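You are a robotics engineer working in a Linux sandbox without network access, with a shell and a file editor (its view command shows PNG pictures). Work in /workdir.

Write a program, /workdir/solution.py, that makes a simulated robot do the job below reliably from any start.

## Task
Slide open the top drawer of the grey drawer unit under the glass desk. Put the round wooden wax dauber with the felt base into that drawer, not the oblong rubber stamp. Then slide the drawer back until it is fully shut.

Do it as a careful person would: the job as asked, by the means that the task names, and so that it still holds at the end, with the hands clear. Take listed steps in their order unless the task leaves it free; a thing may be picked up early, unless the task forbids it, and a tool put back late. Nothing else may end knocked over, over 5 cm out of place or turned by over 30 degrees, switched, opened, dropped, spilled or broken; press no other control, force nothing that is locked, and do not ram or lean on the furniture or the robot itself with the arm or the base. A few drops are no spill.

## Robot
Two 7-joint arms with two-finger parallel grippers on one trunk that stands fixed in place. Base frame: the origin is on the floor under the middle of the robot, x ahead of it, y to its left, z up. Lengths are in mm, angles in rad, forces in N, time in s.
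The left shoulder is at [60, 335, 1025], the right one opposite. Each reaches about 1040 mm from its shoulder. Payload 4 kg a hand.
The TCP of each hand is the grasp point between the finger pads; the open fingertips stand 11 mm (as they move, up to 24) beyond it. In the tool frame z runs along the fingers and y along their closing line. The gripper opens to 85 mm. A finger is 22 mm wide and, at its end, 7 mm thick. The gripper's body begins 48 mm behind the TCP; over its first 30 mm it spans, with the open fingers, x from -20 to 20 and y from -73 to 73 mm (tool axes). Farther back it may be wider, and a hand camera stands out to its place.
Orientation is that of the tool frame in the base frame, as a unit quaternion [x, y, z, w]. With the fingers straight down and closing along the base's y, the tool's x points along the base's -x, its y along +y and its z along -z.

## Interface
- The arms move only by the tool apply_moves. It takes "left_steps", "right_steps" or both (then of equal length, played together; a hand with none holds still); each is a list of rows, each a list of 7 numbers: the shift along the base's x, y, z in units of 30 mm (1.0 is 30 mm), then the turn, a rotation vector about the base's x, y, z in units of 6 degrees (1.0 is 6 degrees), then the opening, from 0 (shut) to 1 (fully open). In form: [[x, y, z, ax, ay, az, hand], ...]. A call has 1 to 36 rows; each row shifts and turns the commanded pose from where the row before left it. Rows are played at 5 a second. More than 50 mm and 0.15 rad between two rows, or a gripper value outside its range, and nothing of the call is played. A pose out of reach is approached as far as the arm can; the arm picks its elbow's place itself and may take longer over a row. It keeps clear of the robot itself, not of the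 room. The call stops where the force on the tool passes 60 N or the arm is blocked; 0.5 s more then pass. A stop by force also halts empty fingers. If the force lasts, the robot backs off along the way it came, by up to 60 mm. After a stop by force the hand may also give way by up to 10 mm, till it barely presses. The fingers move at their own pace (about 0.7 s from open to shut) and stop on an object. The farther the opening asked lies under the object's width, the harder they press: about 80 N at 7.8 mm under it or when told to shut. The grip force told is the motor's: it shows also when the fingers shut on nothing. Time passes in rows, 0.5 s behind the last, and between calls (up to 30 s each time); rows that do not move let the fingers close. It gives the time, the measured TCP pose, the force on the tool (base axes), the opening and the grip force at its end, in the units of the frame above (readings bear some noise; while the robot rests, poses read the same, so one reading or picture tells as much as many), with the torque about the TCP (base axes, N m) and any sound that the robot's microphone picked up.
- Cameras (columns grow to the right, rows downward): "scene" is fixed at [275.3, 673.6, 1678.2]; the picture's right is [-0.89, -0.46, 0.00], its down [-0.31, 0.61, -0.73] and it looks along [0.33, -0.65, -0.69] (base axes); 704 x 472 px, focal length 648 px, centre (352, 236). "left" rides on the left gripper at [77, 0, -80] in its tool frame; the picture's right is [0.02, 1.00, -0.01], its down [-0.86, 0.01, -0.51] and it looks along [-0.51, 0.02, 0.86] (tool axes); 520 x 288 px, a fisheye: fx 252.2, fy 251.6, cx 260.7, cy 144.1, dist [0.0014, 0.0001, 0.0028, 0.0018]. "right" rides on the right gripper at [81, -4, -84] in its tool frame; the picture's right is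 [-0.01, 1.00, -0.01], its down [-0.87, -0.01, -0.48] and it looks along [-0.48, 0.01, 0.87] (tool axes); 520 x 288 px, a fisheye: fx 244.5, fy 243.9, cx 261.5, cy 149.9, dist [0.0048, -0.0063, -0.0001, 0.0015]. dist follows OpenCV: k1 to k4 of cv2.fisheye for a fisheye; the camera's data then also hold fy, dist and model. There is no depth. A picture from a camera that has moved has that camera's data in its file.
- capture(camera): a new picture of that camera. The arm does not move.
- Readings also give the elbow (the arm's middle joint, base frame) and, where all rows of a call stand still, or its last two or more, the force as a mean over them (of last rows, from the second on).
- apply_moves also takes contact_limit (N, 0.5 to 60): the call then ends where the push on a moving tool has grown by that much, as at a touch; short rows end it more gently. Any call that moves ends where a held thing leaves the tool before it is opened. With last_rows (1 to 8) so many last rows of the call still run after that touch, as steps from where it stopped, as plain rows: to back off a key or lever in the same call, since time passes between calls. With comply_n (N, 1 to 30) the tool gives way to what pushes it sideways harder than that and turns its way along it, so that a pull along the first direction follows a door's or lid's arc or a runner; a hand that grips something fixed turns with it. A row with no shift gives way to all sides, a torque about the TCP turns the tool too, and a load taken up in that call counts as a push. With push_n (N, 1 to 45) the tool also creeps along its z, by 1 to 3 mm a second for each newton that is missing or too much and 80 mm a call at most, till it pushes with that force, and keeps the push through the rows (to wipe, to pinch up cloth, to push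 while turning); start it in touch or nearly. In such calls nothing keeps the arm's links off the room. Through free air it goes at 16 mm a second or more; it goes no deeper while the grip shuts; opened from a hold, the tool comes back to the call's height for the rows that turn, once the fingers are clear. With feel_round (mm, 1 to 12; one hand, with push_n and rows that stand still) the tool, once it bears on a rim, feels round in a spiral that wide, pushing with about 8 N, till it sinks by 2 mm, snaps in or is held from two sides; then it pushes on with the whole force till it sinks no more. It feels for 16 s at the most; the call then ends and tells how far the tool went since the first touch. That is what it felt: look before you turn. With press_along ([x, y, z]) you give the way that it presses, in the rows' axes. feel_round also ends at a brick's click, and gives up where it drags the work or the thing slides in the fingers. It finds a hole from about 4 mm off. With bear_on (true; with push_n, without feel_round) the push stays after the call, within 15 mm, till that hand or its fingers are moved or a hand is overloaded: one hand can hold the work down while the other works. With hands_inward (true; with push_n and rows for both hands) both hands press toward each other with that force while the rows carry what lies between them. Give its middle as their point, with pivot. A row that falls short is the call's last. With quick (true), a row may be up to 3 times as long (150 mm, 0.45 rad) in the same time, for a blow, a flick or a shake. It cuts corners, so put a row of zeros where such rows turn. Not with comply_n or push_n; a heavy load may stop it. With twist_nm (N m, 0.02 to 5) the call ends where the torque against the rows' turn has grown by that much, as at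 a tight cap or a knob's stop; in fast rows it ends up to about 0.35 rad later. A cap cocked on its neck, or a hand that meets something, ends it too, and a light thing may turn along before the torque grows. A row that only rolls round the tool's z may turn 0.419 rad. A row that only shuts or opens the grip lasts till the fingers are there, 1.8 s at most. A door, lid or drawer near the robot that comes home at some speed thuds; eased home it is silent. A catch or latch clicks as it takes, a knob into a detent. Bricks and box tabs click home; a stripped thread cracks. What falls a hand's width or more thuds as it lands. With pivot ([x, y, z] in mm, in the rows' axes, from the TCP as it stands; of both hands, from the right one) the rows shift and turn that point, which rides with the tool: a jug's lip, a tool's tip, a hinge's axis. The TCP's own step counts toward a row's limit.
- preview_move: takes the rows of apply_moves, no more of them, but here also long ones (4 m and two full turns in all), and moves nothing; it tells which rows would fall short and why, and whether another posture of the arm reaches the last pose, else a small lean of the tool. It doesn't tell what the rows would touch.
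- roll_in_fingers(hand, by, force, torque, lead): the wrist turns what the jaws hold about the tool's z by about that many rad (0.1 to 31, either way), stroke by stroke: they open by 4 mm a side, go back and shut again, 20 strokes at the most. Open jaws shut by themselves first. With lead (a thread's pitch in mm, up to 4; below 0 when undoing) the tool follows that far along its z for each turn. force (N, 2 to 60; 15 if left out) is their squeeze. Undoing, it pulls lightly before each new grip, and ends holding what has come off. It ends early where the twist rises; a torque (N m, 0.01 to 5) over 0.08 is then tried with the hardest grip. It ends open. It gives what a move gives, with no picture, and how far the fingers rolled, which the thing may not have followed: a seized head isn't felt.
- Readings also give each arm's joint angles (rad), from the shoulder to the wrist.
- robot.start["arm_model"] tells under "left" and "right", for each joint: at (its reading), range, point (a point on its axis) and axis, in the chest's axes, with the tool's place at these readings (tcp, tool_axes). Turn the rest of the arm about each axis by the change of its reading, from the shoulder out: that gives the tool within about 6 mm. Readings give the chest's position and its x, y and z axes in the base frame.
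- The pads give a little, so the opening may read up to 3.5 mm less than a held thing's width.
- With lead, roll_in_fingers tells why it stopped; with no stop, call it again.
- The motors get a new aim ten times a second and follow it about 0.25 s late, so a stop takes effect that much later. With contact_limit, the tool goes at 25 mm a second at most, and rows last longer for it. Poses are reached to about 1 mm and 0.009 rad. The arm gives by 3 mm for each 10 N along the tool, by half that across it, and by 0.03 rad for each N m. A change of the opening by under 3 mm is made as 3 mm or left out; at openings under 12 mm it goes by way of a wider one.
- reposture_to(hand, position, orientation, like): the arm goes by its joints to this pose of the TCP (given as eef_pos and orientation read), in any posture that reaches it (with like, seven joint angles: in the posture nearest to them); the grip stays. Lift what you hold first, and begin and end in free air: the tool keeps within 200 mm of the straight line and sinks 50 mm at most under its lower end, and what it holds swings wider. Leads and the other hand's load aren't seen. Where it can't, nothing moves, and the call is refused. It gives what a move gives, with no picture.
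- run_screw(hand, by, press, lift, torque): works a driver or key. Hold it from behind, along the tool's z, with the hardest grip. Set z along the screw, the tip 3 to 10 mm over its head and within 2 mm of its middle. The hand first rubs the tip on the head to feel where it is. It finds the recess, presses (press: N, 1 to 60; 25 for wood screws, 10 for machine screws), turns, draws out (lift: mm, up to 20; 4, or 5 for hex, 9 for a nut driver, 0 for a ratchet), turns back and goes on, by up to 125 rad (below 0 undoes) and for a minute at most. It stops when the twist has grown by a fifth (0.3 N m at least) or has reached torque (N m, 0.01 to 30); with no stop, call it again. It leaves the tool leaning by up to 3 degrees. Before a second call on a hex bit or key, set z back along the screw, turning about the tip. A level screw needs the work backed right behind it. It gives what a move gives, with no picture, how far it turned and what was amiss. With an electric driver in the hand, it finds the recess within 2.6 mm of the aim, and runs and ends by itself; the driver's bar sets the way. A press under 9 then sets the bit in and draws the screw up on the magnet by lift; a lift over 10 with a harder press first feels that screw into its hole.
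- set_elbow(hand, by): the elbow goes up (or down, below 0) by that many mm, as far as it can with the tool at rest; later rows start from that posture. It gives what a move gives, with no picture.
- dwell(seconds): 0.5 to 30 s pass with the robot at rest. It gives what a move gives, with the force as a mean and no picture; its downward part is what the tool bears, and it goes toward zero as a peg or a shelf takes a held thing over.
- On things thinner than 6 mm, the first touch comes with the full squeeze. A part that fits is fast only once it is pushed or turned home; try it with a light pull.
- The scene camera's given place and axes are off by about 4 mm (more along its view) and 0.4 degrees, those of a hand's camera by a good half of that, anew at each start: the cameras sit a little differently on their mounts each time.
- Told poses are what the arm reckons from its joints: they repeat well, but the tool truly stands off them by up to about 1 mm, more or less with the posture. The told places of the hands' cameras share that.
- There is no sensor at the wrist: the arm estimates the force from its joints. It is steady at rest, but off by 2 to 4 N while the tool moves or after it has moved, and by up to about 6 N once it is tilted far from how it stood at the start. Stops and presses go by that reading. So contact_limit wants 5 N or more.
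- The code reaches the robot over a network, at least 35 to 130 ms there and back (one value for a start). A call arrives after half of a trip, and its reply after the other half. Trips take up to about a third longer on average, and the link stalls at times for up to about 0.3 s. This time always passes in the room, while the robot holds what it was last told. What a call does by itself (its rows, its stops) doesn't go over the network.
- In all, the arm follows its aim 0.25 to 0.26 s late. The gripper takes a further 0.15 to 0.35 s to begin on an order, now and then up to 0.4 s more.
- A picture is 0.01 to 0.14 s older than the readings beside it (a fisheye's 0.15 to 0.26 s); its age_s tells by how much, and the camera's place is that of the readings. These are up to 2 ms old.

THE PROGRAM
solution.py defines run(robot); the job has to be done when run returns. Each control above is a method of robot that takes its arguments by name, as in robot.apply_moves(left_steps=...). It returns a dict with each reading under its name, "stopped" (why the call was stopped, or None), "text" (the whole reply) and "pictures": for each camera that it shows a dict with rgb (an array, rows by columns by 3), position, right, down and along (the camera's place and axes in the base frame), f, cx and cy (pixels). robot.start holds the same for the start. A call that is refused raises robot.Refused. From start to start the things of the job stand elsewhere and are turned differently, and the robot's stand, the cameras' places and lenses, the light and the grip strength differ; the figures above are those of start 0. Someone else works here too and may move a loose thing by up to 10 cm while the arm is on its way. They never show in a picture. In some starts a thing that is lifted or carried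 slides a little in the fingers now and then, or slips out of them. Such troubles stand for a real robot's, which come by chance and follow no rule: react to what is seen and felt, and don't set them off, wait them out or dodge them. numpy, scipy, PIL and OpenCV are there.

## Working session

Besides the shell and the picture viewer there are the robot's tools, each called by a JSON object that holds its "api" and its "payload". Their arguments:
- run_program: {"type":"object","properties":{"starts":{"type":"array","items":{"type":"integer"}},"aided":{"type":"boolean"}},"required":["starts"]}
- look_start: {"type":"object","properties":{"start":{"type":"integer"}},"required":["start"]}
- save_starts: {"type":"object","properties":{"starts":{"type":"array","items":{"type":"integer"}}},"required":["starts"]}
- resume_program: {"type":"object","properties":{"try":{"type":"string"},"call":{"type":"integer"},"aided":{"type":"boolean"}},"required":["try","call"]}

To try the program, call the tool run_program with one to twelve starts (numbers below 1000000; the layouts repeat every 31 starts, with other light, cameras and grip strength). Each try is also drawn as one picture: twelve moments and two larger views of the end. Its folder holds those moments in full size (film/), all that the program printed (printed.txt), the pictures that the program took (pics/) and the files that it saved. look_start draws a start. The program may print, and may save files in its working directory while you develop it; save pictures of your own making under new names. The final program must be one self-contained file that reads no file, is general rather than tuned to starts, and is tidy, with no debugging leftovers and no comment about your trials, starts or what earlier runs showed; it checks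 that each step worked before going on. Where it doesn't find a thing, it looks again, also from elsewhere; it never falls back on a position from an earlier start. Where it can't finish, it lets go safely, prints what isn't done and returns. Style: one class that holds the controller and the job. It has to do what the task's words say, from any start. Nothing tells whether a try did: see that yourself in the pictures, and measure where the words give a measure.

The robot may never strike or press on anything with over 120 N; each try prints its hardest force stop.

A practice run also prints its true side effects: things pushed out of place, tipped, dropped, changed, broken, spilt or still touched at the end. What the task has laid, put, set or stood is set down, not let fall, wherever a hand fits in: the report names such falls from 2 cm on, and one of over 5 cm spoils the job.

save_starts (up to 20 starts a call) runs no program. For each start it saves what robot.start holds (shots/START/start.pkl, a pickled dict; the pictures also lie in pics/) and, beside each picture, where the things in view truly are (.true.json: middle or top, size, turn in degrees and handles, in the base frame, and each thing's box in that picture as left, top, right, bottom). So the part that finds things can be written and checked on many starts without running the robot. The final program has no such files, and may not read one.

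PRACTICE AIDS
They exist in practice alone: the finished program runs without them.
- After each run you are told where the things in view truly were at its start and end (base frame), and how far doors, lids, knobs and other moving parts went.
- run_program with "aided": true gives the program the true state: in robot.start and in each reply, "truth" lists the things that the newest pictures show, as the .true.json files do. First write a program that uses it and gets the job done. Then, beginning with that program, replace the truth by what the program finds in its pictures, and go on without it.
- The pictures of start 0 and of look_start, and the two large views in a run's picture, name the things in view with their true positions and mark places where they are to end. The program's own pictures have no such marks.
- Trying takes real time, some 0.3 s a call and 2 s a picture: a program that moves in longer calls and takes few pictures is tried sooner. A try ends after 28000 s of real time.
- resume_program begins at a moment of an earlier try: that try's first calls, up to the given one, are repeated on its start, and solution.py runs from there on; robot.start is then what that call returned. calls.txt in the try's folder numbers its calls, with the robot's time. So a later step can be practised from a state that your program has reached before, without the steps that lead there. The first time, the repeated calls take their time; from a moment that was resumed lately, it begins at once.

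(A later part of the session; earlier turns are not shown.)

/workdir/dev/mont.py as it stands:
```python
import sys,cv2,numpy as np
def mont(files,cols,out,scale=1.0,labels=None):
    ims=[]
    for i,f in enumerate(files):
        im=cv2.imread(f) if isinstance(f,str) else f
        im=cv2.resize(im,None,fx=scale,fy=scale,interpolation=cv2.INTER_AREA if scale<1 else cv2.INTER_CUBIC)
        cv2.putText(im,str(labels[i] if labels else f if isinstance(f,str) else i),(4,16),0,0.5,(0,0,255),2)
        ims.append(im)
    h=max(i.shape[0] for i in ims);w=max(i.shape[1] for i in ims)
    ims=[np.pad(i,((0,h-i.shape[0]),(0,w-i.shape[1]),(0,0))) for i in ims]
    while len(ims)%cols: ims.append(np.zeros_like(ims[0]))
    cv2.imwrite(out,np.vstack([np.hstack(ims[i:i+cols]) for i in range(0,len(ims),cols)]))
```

View /workdir/dev/m18.png

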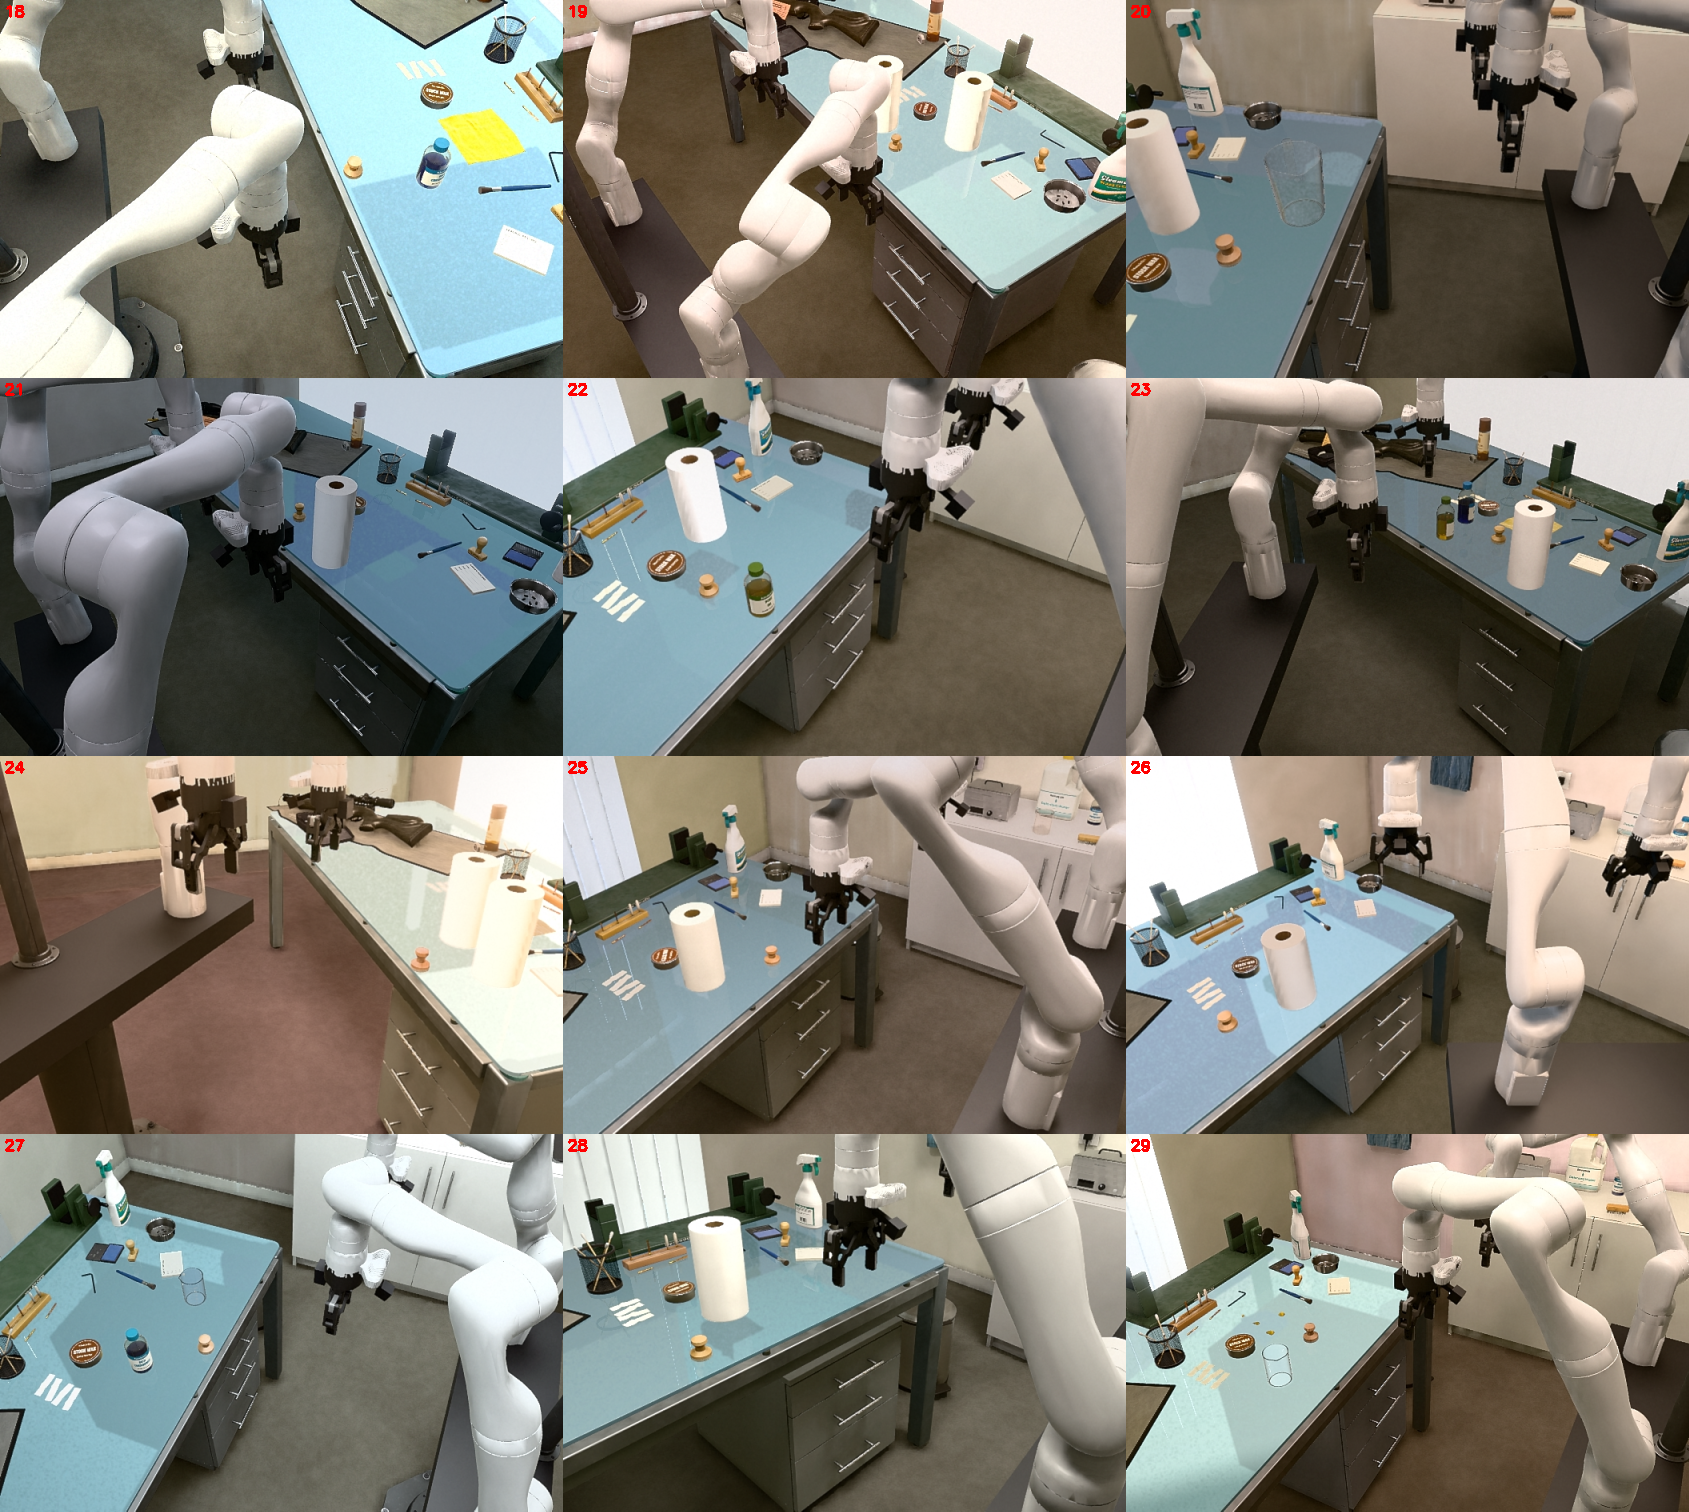

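View /workdir/dev/m30.png

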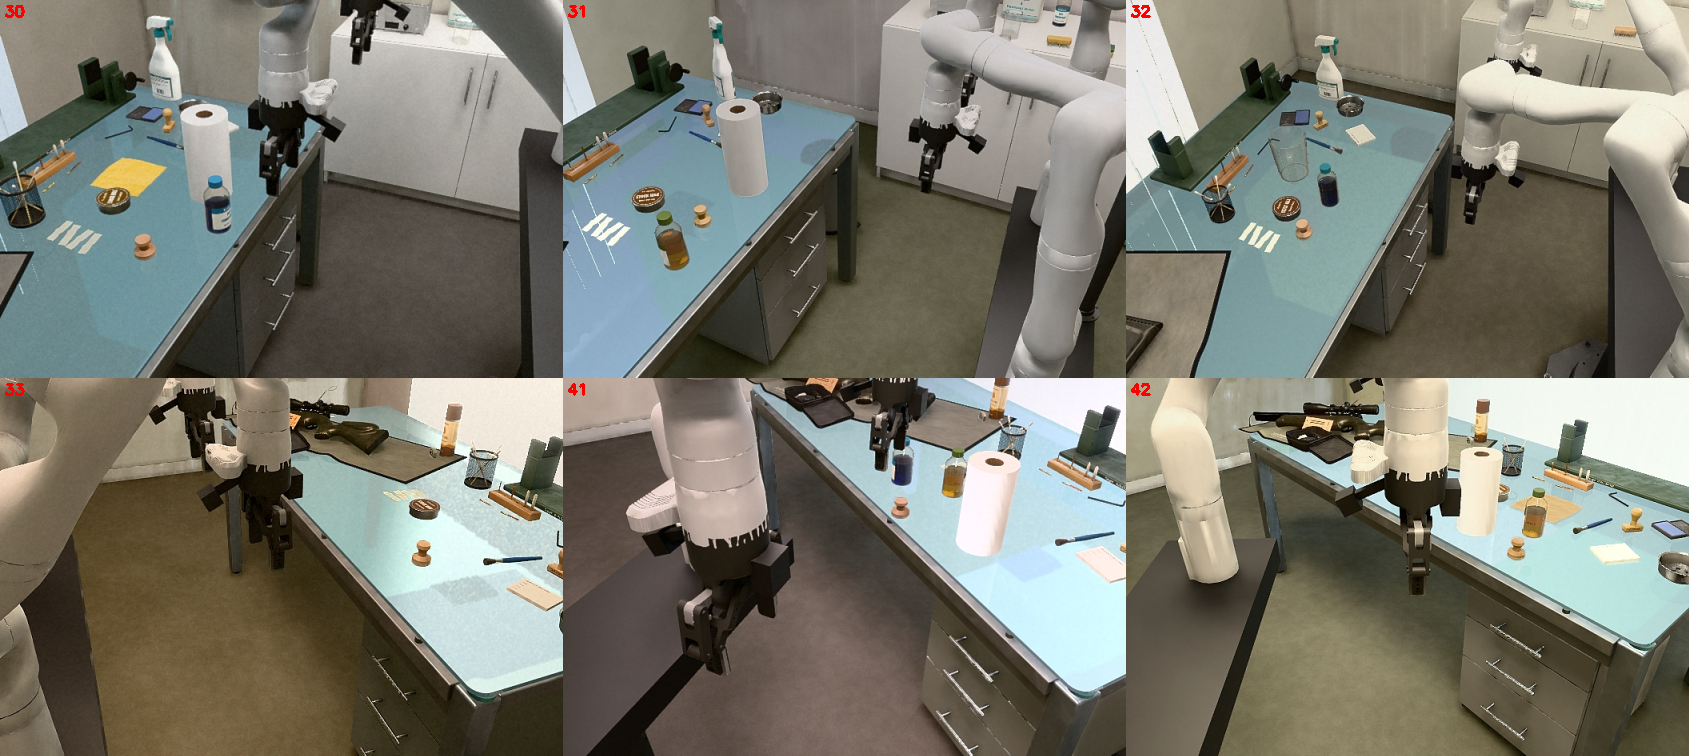

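```bash
cd /workdir; cat > dev/tr.py <<'E'
import json,pickle,glob,sys,numpy as np
def truth(i):
    t={}
    for c in ['scene','left','right']:
        for x in json.load(open(f'/workdir/shots/{i}/pics/000_{c}.true.json'))['things']:
            t.setdefault(x['name'],x)
    return t
def start(i): return pickle.load(open(f'/workdir/shots/{i}/start.pkl','rb'))
if __name__=='__main__':
  for i in map(int,sys.argv[1:]):
    t=truth(i);d=start(i)
    D=t['top drawer unit drawer'];W=t['felt wax dauber']
    h=np.array(D['handles'][0]);c=np.array(D['centre']);a=(c-h)[:2];a/=np.linalg.norm(a);w=np.array(W['centre'])
    r=w-h
    s=f"{i} h{h.tolist()} yaw{np.degrees(np.arctan2(a[1],a[0])):.0f} now{D['now']} tr{D['shut_open'][1]} d{W['centre'][:2]} {W['size']} {W['foot_top_z']} rel[{r[:2]@a:.0f} {a[0]*r[1]-a[1]*r[0]:.0f}] {h[2]/W['foot_top_z'][0]:.3f} L{np.round(d['left_eef_pos']).tolist()} R{np.round(d['right_eef_pos']).tolist()} ch{d['chest position'][2]}"
    print(s.replace('.0,',',').replace('.0]',']'))
E
python3 dev/tr.py $(seq 0 37) 41 42; cat shots/23/pics/000_scene.true.json; python3 -c "
import sys;sys.path.insert(0,'dev')
from mont import *
s=[1,8,10,11,23,24,26,28]
mont([f'shots/{i}/pics/000_{c}.png' for i in s for c in ['right','left']],4,f'dev/mh.png',0.9,[i for i in s for c in 'ab'])
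"
```

```text
0 h[822, -171, 578] yaw-4 now0.0 tr463.0 d[950, 179] [45, 45, 58] [852, 910] rel[100 359] 0.678 L[432, 156, 1120] R[398, -229, 1136] ch1024.8
1 h[752, -248, 495] yaw-6 now0.0 tr438.0 d[987, 105] [45, 45, 50] [734, 784] rel[194 377] 0.674 L[531, 116, 990] R[524, -410, 1033] ch1024.9
2 h[819, -184, 528] yaw-3 now0.0 tr417.0 d[933, -93] [45, 45, 56] [784, 840] rel[109 97] 0.673 L[451, 87, 1114] R[474, -266, 1077] ch1024.8
3 h[774, -238, 470] yaw-6 now0.0 tr456.0 d[915, 54] [42, 42, 48] [706, 754] rel[110 305] 0.666 L[449, 99, 1040] R[482, -378, 949] ch1024.7
4 h[791, -88, 541] yaw3 now0.0 tr446.0 d[933, 348] [46, 46, 53] [836, 889] rel[162 429] 0.647 L[430, 163, 1084] R[430, -163, 1105] ch1024.8
5 h[801, -217, 493] yaw-4 now0.0 tr390.0 d[856, 157] [46, 46, 47] [719, 766] rel[28 377] 0.686 L[533, 102, 964] R[559, -353, 1009] ch1024.9
6 h[744, -85, 493] yaw3 now-0.0 tr478.0 d[732, 350] [51, 51, 51] [741, 791] rel[12 435] 0.665 L[428, 168, 1072] R[499, -214, 1001] ch1024.8
7 h[762, -126, 509] yaw0 now0.0 tr444.0 d[954, 292] [40, 40, 49] [765, 814] rel[196 416] 0.665 L[441, 132, 1059] R[491, -232, 1029] ch1024.8
8 h[760, -224, 543] yaw-6 now0.0 tr466.0 d[749, -75] [50, 50, 57] [788, 844] rel[-27 147] 0.689 L[455, 68, 1060] R[373, -268, 1125] ch1024.8
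9 h[761, -51, 529] yaw4 now-0.0 tr512.0 d[971, 285] [51, 51, 54] [827, 881] rel[235 319] 0.640 L[492, 232, 1070] R[432, -159, 1057] ch1024.8
10 h[554, 579, 435] yaw52 now0.0 tr394.0 d[300, 754] [45, 45, 43] [668, 711] rel[-21 308] 0.651 L[503, 559, 998] R[374, 45, 913] ch1024.9
11 h[745, 385, 464] yaw39 now0.0 tr422.0 d[739, 463] [44, 44, 49] [674, 723] rel[44 65] 0.688 L[400, 537, 989] R[375, 32, 930] ch1024.9
12 h[759, -248, 512] yaw-7 now0.0 tr511.0 d[865, -231] [50, 50, 57] [796, 852] rel[103 29] 0.643 L[541, 51, 1073] R[429, -458, 1063] ch1024.9
13 h[798, -166, 556] yaw1 now0.0 tr506.0 d[992, 11] [50, 50, 57] [832, 889] rel[196 175] 0.668 L[453, 76, 1098] R[437, -324, 1083] ch1024.7
14 h[757, -72, 518] yaw4 now0.0 tr510.0 d[755, 308] [46, 46, 60] [814, 874] rel[22 379] 0.636 L[413, 204, 1103] R[433, -155, 1142] ch1024.8
15 h[770, -120, 545] yaw0 now0.0 tr455.0 d[744, 106] [47, 47, 53] [824, 877] rel[-24 226] 0.661 L[364, 94, 1153] R[420, -188, 1093] ch1024.7
16 h[749, -73, 529] yaw0 now0.0 tr479.0 d[796, -26] [47, 47, 54] [821, 876] rel[47 47] 0.644 L[447, 105, 1072] R[479, -258, 1075] ch1024.7
17 h[753, -32, 491] yaw4 now0.0 tr442.0 d[758, 359] [44, 44, 53] [750, 803] rel[32 390] 0.655 L[490, 236, 1063] R[526, -136, 1012] ch1024.8
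18 h[761, -118, 509] yaw0 now0.0 tr502.0 d[773, 54] [48, 48, 49] [744, 792] rel[13 172] 0.684 L[530, 122, 992] R[465, -282, 1029] ch1024.6
19 h[752, -216, 507] yaw-4 now0.0 tr514.0 d[894, 30] [46, 46, 53] [787, 840] rel[123 256] 0.644 L[455, 62, 1126] R[412, -354, 1113] ch1024.8
20 h[706, -181, 583] yaw-6 now0.0 tr501.0 d[916, 80] [51, 51, 63] [854, 917] rel[182 281] 0.683 L[365, 89, 1170] R[402, -224, 1131] ch1024.8
21 h[797, -70, 558] yaw4 now0.0 tr433.0 d[850, 353] [45, 45, 62] [833, 895] rel[79 419] 0.670 L[431, 158, 1142] R[438, -140, 1116] ch1024.9
22 h[792, -96, 444] yaw3 now-0.0 tr459.0 d[944, 222] [42, 42, 45] [662, 707] rel[170 309] 0.671 L[521, 155, 981] R[582, -203, 934] ch1024.8
23 h[709, 412, 507] yaw42 now0.0 tr392.0 d[707, 632] [46, 46, 51] [737, 788] rel[145 165] 0.688 L[488, 572, 1006] R[374, 52, 1016] ch1024.7
24 h[616, 451, 457] yaw46 now0.0 tr448.0 d[592, 484] [41, 41, 50] [666, 715] rel[7 40] 0.686 L[344, 487, 892] R[373, 52, 992] ch1024.8
25 h[778, -11, 462] yaw-2 now0.0 tr409.0 d[806, 140] [43, 43, 48] [678, 727] rel[22 152] 0.681 L[520, 283, 961] R[508, -194, 985] ch1024.8
26 h[562, 597, 419] yaw52 now0.0 tr434.0 d[283, 1003] [47, 47, 44] [659, 702] rel[146 471] 0.636 L[484, 565, 989] R[459, 9, 945] ch1024.8
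27 h[799, -130, 503] yaw2 now0.0 tr450.0 d[814, 48] [44, 44, 48] [745, 793] rel[20 177] 0.675 L[453, 81, 1078] R[502, -357, 1010] ch1024.7
28 h[738, -159, 469] yaw-5 now0.0 tr481.0 d[821, 300] [45, 45, 47] [730, 777] rel[39 465] 0.642 L[523, 150, 962] R[510, -190, 1046] ch1024.8
29 h[787, -120, 511] yaw2 now0.0 tr449.0 d[937, 64] [44, 44, 52] [753, 805] rel[155 180] 0.679 L[503, 205, 1039] R[497, -219, 1009] ch1024.7
30 h[725, -165, 456] yaw-2 now0.0 tr448.0 d[876, 243] [43, 43, 43] [667, 710] rel[139 412] 0.684 L[588, 218, 908] R[571, -260, 958] ch1024.8
31 h[822, -171, 578] yaw-4 now0.0 tr463.0 d[950, 179] [45, 45, 58] [852, 910] rel[100 359] 0.678 L[349, 140, 1157] R[339, -164, 1188] ch1024.9
32 h[752, -248, 495] yaw-6 now0.0 tr438.0 d[987, 105] [45, 45, 50] [734, 784] rel[194 377] 0.674 L[528, 129, 1000] R[531, -333, 974] ch1024.7
33 h[819, -184, 528] yaw-3 now0.0 tr417.0 d[933, -93] [45, 45, 56] [784, 840] rel[109 97] 0.673 L[454, 67, 1055] R[456, -297, 1033] ch1024.8
34 h[774, -238, 470] yaw-6 now0.0 tr456.0 d[915, 54] [42, 42, 48] [706, 754] rel[110 305] 0.666 L[454, 72, 1040] R[480, -370, 1040] ch1024.7
35 h[791, -88, 541] yaw3 now0.0 tr446.0 d[933, 348] [46, 46, 53] [836, 889] rel[162 429] 0.647 L[418, 192, 1116] R[441, -129, 1096] ch1024.6
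36 h[801, -217, 493] yaw-4 now0.0 tr390.0 d[856, 157] [46, 46, 47] [719, 766] rel[28 377] 0.686 L[445, 116, 1035] R[505, -383, 1037] ch1024.9
37 h[744, -85, 493] yaw3 now-0.0 tr478.0 d[732, 350] [51, 51, 51] [741, 791] rel[12 435] 0.665 L[474, 266, 1031] R[517, -168, 976] ch1024.7
41 h[554, 579, 435] yaw52 now0.0 tr394.0 d[300, 754] [45, 45, 43] [668, 711] rel[-21 308] 0.651 L[349, 513, 946] R[376, 8, 967] ch1024.9
42 h[745, 385, 464] yaw39 now0.0 tr422.0 d[739, 463] [44, 44, 49] [674, 723] rel[44 65] 0.688 L[442, 628, 947] R[460, 3, 954] ch1024.9
{"time_s": 0.0, "things": [{"name": "top drawer unit drawer", "centre": [864.0, 551.0, 494.0], "handles": [[709.0, 412.0, 507.0]], "moves": "slides", "axis": [-0.74, -0.67, 0.0], "now": 0.0, "shut_open": [0.0, 392.0], "box": [420, 275, 541, 387]}, {"name": "felt wax dauber", "centre": [707.0, 632.0, 762.0], "size": [46.0, 46.0, 51.0], "yaw": 94.0, "tilt": 0, "foot_top_z": [737.0, 788.0], "box": [456, 185, 475, 208]}, {"name": "bore oil refill bottle cap", "centre": [539.0, 651.0, 866.0], "size": [29.0, 29.0, 17.0], "yaw": 94.0, "tilt": 0, "foot_top_z": [858.0, 874.0], "box": [394, 147, 406, 158]}, {"name": "bore oil refill bottle", "centre": [539.0, 651.0, 804.0], "size": [55.0, 55.0, 134.0], "yaw": 94.0, "tilt": 0, "foot_top_z": [737.0, 871.0], "box": [388, 157, 411, 203]}, {"name": "bath concentrate bottle cap", "centre": [607.0, 762.0, 866.0], "size": [29.0, 29.0, 17.0], "yaw": 104.0, "tilt": 0, "foot_top_z": [858.0, 874.0], "box": [421, 129, 433, 140]}, {"name": "bath concentrate bottle", "centre": [607.0, 762.0, 804.0], "size": [55.0, 55.0, 134.0], "yaw": 104.0, "tilt": 0, "foot_top_z": [737.0, 871.0], "box": [414, 138, 437, 183]}, {"name": "kitchen roll", "centre": [767.0, 423.0, 849.0], "size": [104.0, 104.0, 224.0], "yaw":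 -5.0, "tilt": 0, "foot_top_z": [737.0, 961.0], "box": [476, 152, 537, 265]}, {"name": "stock wax tin lid", "centre": [688.0, 831.0, 759.0], "size": [78.0, 77.0, 9.0], "yaw": 11.0, "tilt": 0, "foot_top_z": [754.0, 763.0], "box": [439, 153, 467, 168]}, {"name": "stock wax tin", "centre": [688.0, 831.0, 748.0], "size": [72.0, 72.0, 23.0], "yaw": 11.0, "tilt": 0, "foot_top_z": [737.0, 760.0], "box": [440, 164, 466, 174]}, {"name": "cleaning patch", "centre": [584.0, 896.0, 737.0], "corners": [[615.0, 880.0, 737.0], [565.0, 923.0, 737.0], [554.0, 911.0, 739.0], [604.0, 868.0, 737.0]], "top_z": 740.0, "own_corners": [[554.0, 911.0, 739.0], [604.0, 868.0, 737.0], [615.0, 880.0, 737.0], [565.0, 923.0, 737.0]], "lies_open": 1.0, "box": [406, 152, 416, 158]}, {"name": "cleaning patch", "centre": [609.0, 913.0, 737.0], "corners": [[595.0, 944.0, 738.0], [582.0, 934.0, 737.0], [622.0, 881.0, 737.0], [635.0, 891.0, 737.0]], "top_z": 740.0, "own_corners": [[582.0, 934.0, 737.0], [622.0, 881.0, 737.0], [635.0, 891.0, 737.0], [595.0, 944.0, 738.0]], "lies_open": 1.0}]}
```

View /workdir/dev/mh.png

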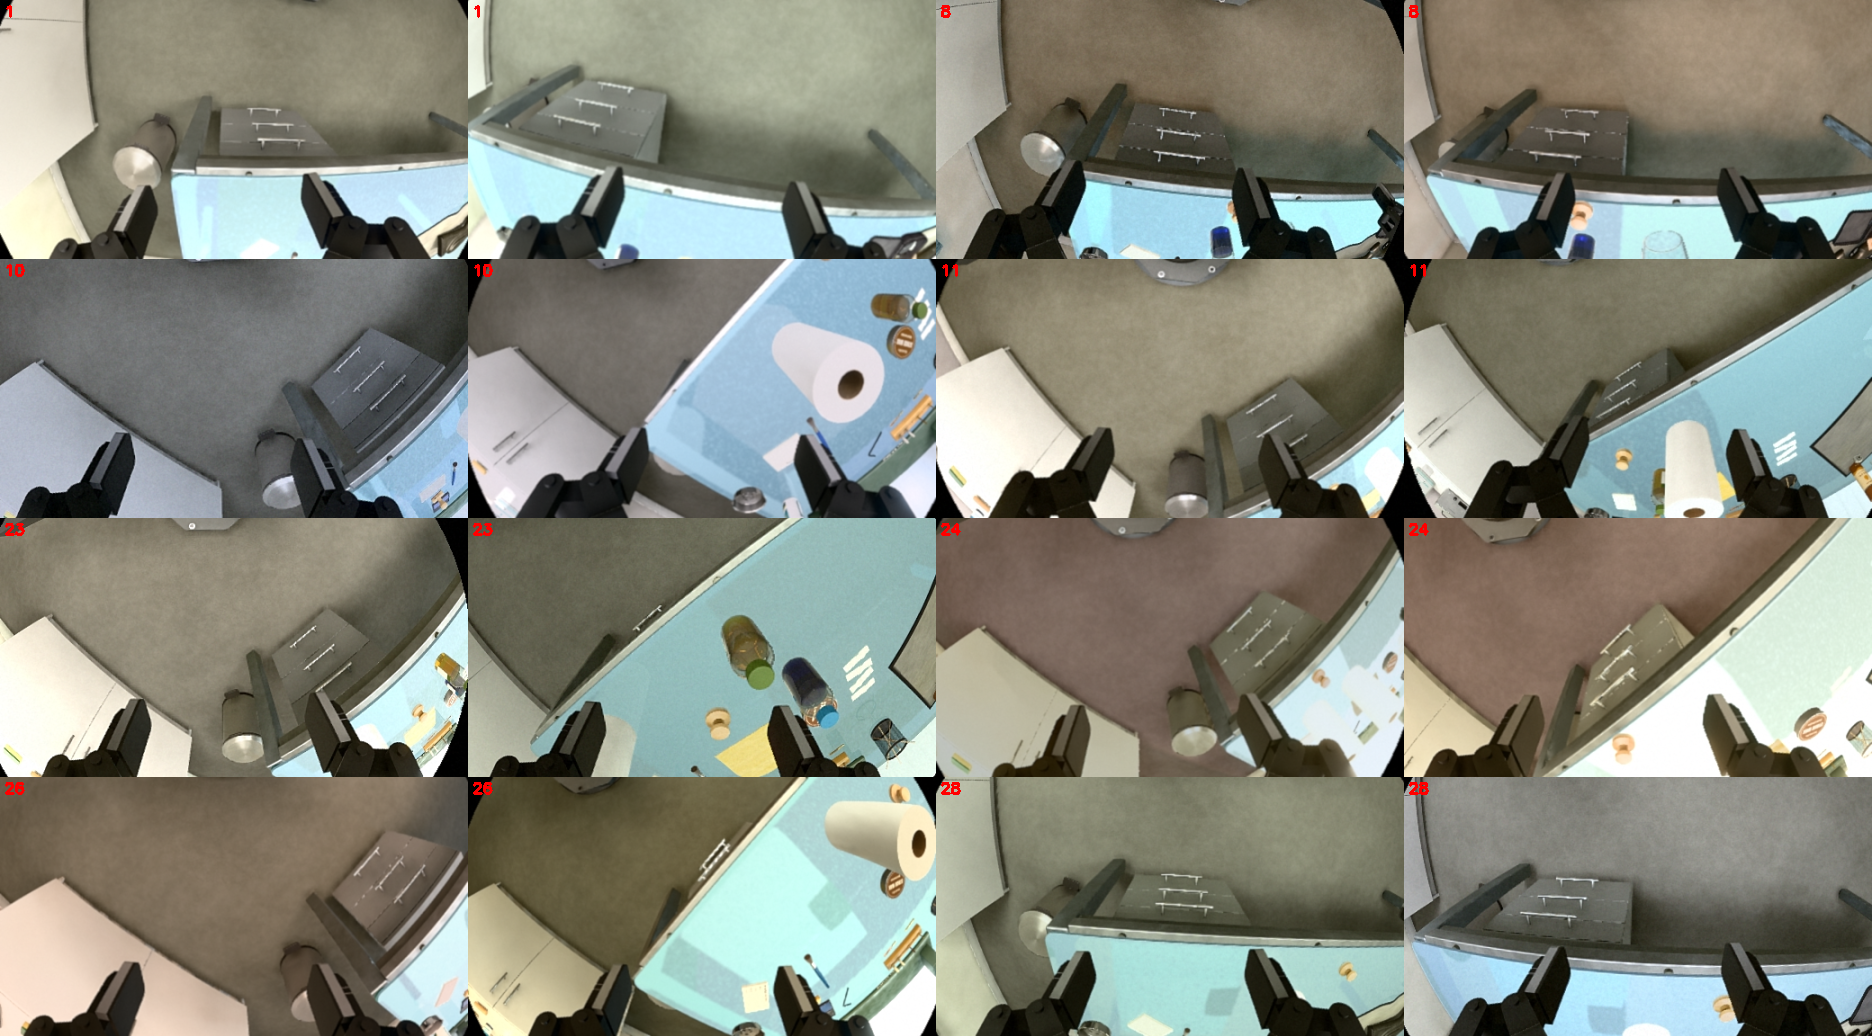

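```bash
cd /workdir; cat > dev/geo.py <<'E'
import numpy as np, cv2
from scipy.spatial.transform import Rotation as Rot
def axes(p):
    M=np.array([p['right'],p['down'],p['along']],float)
    u,_,v=np.linalg.svd(M); return u@v
def project(p,P):
    q=(np.asarray(P,float)-p['position'])@axes(p).T
    if p.get('model')=='fisheye':
        r=np.hypot(q[...,0],q[...,1])+1e-9; th=np.arctan2(r,q[...,2]); k=p['dist']; t2=th*th
        s=th*(1+t2*(k[0]+t2*(k[1]+t2*(k[2]+t2*k[3]))))/r
    else: s=1/np.maximum(q[...,2],1e-3)
    return np.stack([p['cx']+p['f']*s*q[...,0],p['cy']+p.get('fy',p['f'])*s*q[...,1]],-1)
E
cat > dev/hand.py <<'E'
import sys;sys.path.insert(0,'dev')
from geo import *;from tr import *;from mont import *
ims=[]
for i,h in [(8,'left'),(13,'right'),(42,'right'),(26,'left'),(24,'right'),(12,'right')]:
    d=start(i);p=d['pictures']['scene'];R=Rot.from_quat(d[h+'_orientation']).as_matrix();t=np.array(d[h+'_eef_pos'])
    v=R.T@(p['position']-t); print(i,v.round())
    a=0 if abs(v[1])>abs(v[0]) else 1
    U,Z=np.meshgrid(np.arange(-140,140,0.5),np.arange(-300,40,0.5))
    P=t+U[...,None]*R[:,a]+Z[...,None]*R[:,2]
    uv=project(p,P).astype(np.float32)
    im=cv2.remap(((p['rgb'][...,::-1]/255.)**0.6*255).astype(np.uint8),uv[...,0],uv[...,1],cv2.INTER_CUBIC)
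    for u in range(-100,140,50): cv2.line(im,((u+140)*2,0),((u+140)*2,680),(0,255,0),1)
    for z in range(-300,40,50): cv2.line(im,(0,(z+300)*2),(560,(z+300)*2),(0,255,0),1)
    ims.append(im)
mont(ims,3,'dev/o.png')
E
python3 dev/hand.py
```

```text
8 [ 193.  664. -346.]
13 [ 134. -739. -400.]
42 [  34. -530. -352.]
26 [ 911.  -21. -470.]
24 [-458. -565. -291.]
12 [ 455. -533. -340.]
```

View /workdir/dev/o.png

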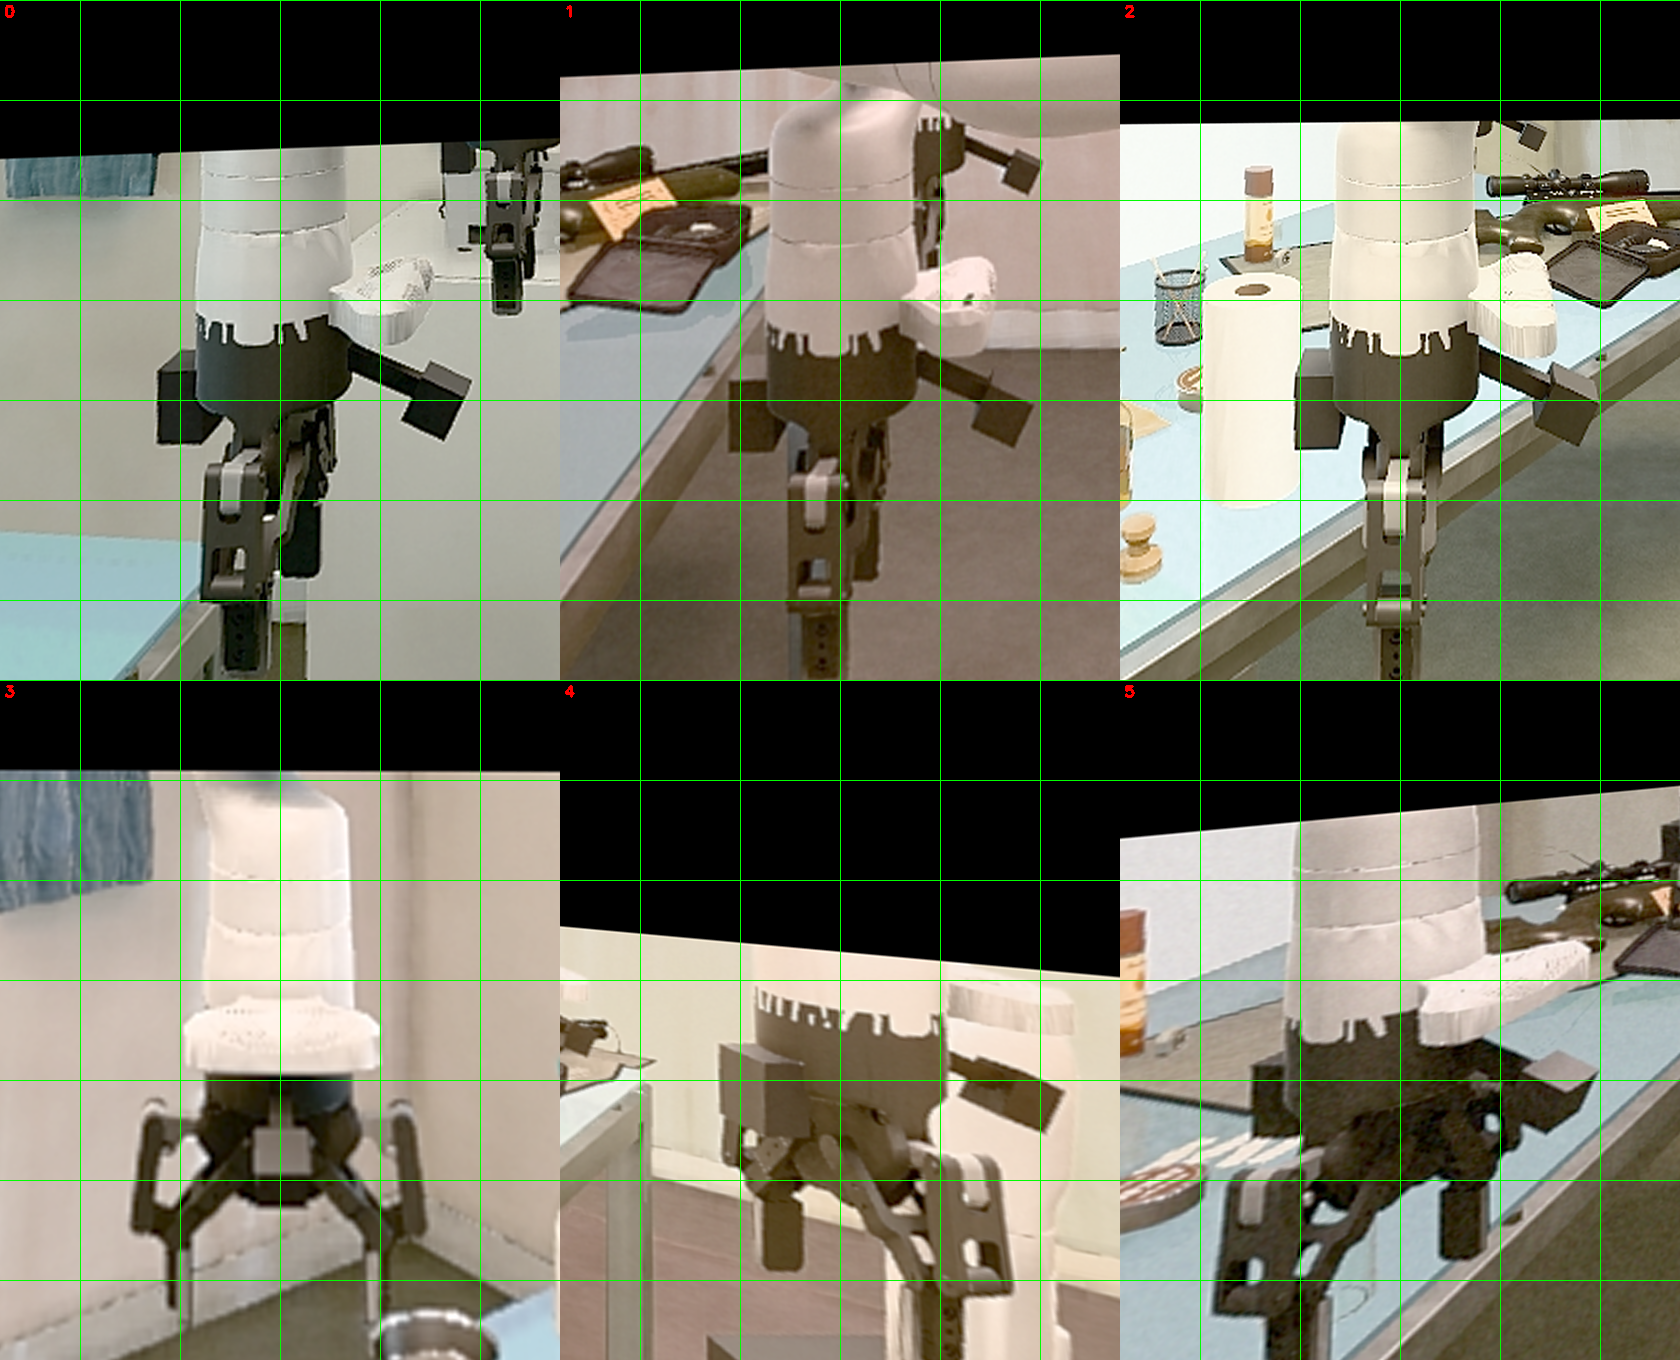

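```bash
cd /workdir; cat > dev/base.py <<'E'
import numpy as np, cv2, pickle
from scipy.spatial.transform import Rotation as Rot
UP=np.array([0,0,1.])
def unit(v):
    v=np.asarray(v,float); return v/np.linalg.norm(v,axis=-1,keepdims=True)
def frame(heading,pitch,roll=0.):
    """fingers along heading, pitch below level; roll 0 has camera on top"""
    h,p=np.radians([heading,pitch])
    f=np.array([np.cos(h),np.sin(h),0]); z=f*np.cos(p)-UP*np.sin(p); x=f*np.sin(p)+UP*np.cos(p)
    return np.column_stack([x,np.cross(z,x),z])@Rot.from_euler('z',roll,degrees=True).as_matrix()
class B:
    def __init__(s,robot):
        s.robot=robot; s.st=dict(robot.start); s.grip={'left':1.,'right':1.}; s.log=[]
        s.truth={}
        s.take(robot.start)
    def take(s,r):
        s.st.update(r)
        t=r.get('truth') or []
        if isinstance(t,dict): t=t['things']
        for x in t: s.truth[x['name']]=x
        return r
    def pose(s,h): return np.array(s.st[h+'_eef_pos'],float),Rot.from_quat(s.st[h+'_orientation']).as_matrix()
    def rows(s,h,p,R,step=45,turn=.14):
        p0,R0=s.pose(h); d=np.asarray(p)-p0; w=Rot.from_matrix(R@R0.T).as_rotvec()
        n=int(max(1,np.ceil(max(np.linalg.norm(d)/step,np.linalg.norm(w)/turn))))
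        return [[*(d/n/30).tolist(),*(np.degrees(w)/n/6).tolist(),s.grip[h]]]*n
    def move(s,h,p=None,R=None,step=45,**k):
        p0,R0=s.pose(h); p=p0 if p is None else p; R=R0 if R is None else R
        rows=s.rows(h,p,R,step)
        for i in range(0,len(rows),36):
            r=s.take(s.robot.apply_moves(**{h+'_steps':rows[i:i+36]},**k))
            if r['stopped']: break
        p1,R1=s.pose(h)
        print(h,'t',r['t'],'err',(p1-p).round(1),round(Rot.from_matrix(R1@R.T).magnitude(),3),'q',r[h+'_joint angles'],'el',r[h+'_elbow'],'F',r[h+'_contact_force'],'w',r[h+'_grip_width'],r['stopped'])
        return r
    def jaw(s,h,w):
        s.grip[h]=w/85; r=s.take(s.robot.apply_moves(**{h+'_steps':[[0]*6+[s.grip[h]]]*2})); print('jaw',r[h+'_grip_width'],r[h+'_grasp_force'],r[h+'_contact_force']); return r
    def cap(s,c,tag=''):
        r=s.take(s.robot.capture(camera=c)); p=r['pictures'][c]; s.log.append((tag,c,p,{k:v for k,v in s.st.items() if k!='pictures'})); return r
    def save(s): pickle.dump((s.log,s.truth),open('log.pkl','wb'))
E
cat > dev/e1.py <<'E'
def run(robot):
    b=B(robot)
    try:
        D=b.truth['top drawer unit drawer']; H=np.array(D['handles'][0]); a=unit((np.array(D['centre'])-H)*[1,1,0]); yaw=np.degrees(np.arctan2(a[1],a[0]))
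        h='right'
        R=frame(yaw,30,-90); print(R)
        p=H-R[:,2]*200
        print(robot.preview_move(right_steps=b.rows(h,p,R)))
        r=b.move(h,p,R); print(r['text'],list(r),list(r['pictures']))
        r=b.cap(h); print(r['text'],list(r)); b.cap('scene')
        b.jaw(h,45)
        b.move(h,H-R[:,2]*70,R); b.cap(h)
        r=b.move(h,H-R[:,2]*5,R,contact_limit=8); b.cap(h); b.cap('scene')
        b.jaw(h,0); b.cap(h)
        r=b.move(h,b.pose(h)[0]-a*150,step=15,comply_n=8); print(r['text']);b.cap('scene')
        r=b.move(h,b.pose(h)[0]-a*170,step=15,comply_n=8); print(r['text']);b.cap('scene');b.cap('left')
        b.jaw(h,45)
        p,R=b.pose(h)
        b.move(h,p-R[:,2]*40); b.cap(h)
        b.move('left',H-a*200+UP*400+[0,120,0]); b.cap('left'); b.cap('scene')
    finally: b.save()
E
cat dev/base.py dev/e1.py > solution.py
```

```text
(no output)
```

{"api": "run_program", "payload": {"starts": [0], "aided": true}}

```text
start 0: the program ran to its end; ended at 27 s after 23 calls; force stops 0; side effects: none; picture: runs/003_start0/film.png
truly, at the start (base frame, mm): top drawer unit drawer middle [1066.0, -190.0, 563.0], slid to 0.0 (shut 0.0, open 463.0); felt wax dauber middle [950.0, 179.0, 881.0], turned 41.0 degrees
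truly, at the end (base frame, mm): top drawer unit drawer middle [744.0, -165.0, 563.0], slid to 323.2 (shut 0.0, open 463.0); felt wax dauber middle [950.0, 179.0, 881.0], turned 41.0 degrees; top drawer unit drawer inside top [805.0, -170.0, 549.0], turned -94.0 degrees; kitchen roll middle [920.0, -18.0, 982.0], turned 17.0 degrees; work gloves middle [880.0, -207.0, 563.0]
truly, parts that move: top drawer unit drawer slides from 0 (shut) to 463 (open) mm: 0 at the start, 0 to 323.2 on the way, 323.2 at the end; middle drawer unit drawer slides from 0 (shut) to 463 (open) mm: 0 at the start, 0 to 0 on the way, 0 at the end
0.695, 1.499, 0.445, 1.534, -0.515, -0.689, 1.19] el [387.0, -66.0, 1051.9] F [-1.1, -0.3, 1.8] w 45.2 None
right t 11.1 err [-0.2 -0.5  0.1] 0.008 q [0.618, 1.6, 0.48, 1.279, -0.524, -0.555, 1.227] el [406.1, -91.0, 1009.2] F [-0.8, 0.8, 3.5] w 45.2 None
jaw 12.5 80.3 [-0.9, -1.7, 2.7]
right t 15.7 err [-1.8 -0.4 -0.2] 0.088 q [0.738, 1.564, 0.361, 1.775, -0.422, -1.021, 1.038] el [374.8, -51.0, 1025.9] F [1.8, -1.7, 1.2] w 12.5 None
t: 15.7
left_eef_pos: [432.2, 155.7, 1119.5]
left_orientation: [0.001, 1.0, 0.0, 0.0]
left_contact_force: [-0.9, -0.7, -0.1]
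left_ft_torque: [0.21, -0.15, 0.02]
left_grip_width: 85.0
left_grasp_force: 0.0
left_joint angles: [-0.084, 0.311, -0.745, 1.337, 0.209, 1.574, 2.508]
left_elbow: [183.0, 346.8, 1427.2]
right_eef_pos: [666.6, -159.8, 580.7]
right_orientation: [0.619, 0.604, 0.369, 0.338]
right_contact_force: [1.8, -1.7, 1.2]
right_ft_torque: [-0.91, 0.4, -0.57]
right_grip_width: 12.5
right_grasp_force: 79.5
right_joint angles: [0.738, 1.564, 0.361, 1.775, -0.422, -1.021, 1.038]
right_elbow: [374.8, -51.0, 1025.9]
right joints allow a turn about the tool's z of: [5.934, -2.269]
chest position: [0.1, 0.1, 1024.8]
chest axes: [[1.0, 0.0, 0.0], [0.0, 1.0, 0.0], [0.0, 0.0, 1.0]]
right t 18.8 err [ 0.1 -0.9  0.1] 0.056 q [0.948, 1.676, 0.176, 2.124, -0.613, -1.436, 0.883] el [308.1, 6.8, 980.1] F [0.7, -5.3, 2.5] w 12.9 None
t: 18.8
left_eef_pos: [432.1, 155.6, 1119.6]
left_orientation: [0.001, 1.0, 0.0, 0.0]
left_contact_force: [-1.2, -0.7, 0.1]
left_ft_torque: [0.19, -0.21, 0.04]
left_grip_width: 85.0
left_grasp_force: 0.0
left_joint angles: [-0.084, 0.311, -0.745, 1.337, 0.209, 1.574, 2.508]
left_elbow: [183.0, 346.8, 1427.2]
right_eef_pos: [497.2, -147.5, 580.8]
right_orientation: [0.61, 0.613, 0.387, 0.321]
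right_contact_force: [0.7, -5.3, 2.5]
right_ft_torque: [-1.0, 0.37, -0.42]
right_grip_width: 12.9
right_grasp_force: 79.7
right_joint angles: [0.948, 1.676, 0.176, 2.124, -0.613, -1.436, 0.883]
right_elbow: [308.1, 6.8, 980.1]
right joints allow a turn about the tool's z of: [5.585, -1.92]
chest position: [0.1, 0.0, 1024.8]
chest axes: [[1.0, 0.0, 0.0], [0.0, 1.0, 0.0001], [0.0, -0.0001, 1.0]]
jaw 44.9 0.1 [0.1, 0.9, 2.6]
right t 24.6 err [ 2.9  1.5 -0. ] 0.033 q [0.325, 1.784, -0.387, 2.218, -0.302, -1.974, 1.614] el [452.0, -203.9, 938.0] F [-0.4, 0.6, 2.2] w 44.9 None
left t 26.7 err [-0.   0.2  0.7] 0.002 q [0.492, 1.063, -0.506, 0.38, 0.445, 1.742, 2.468] el [386.1, 162.2, 1232.1] F [0.0, -1.0, -0.6] w 85.0 None
```

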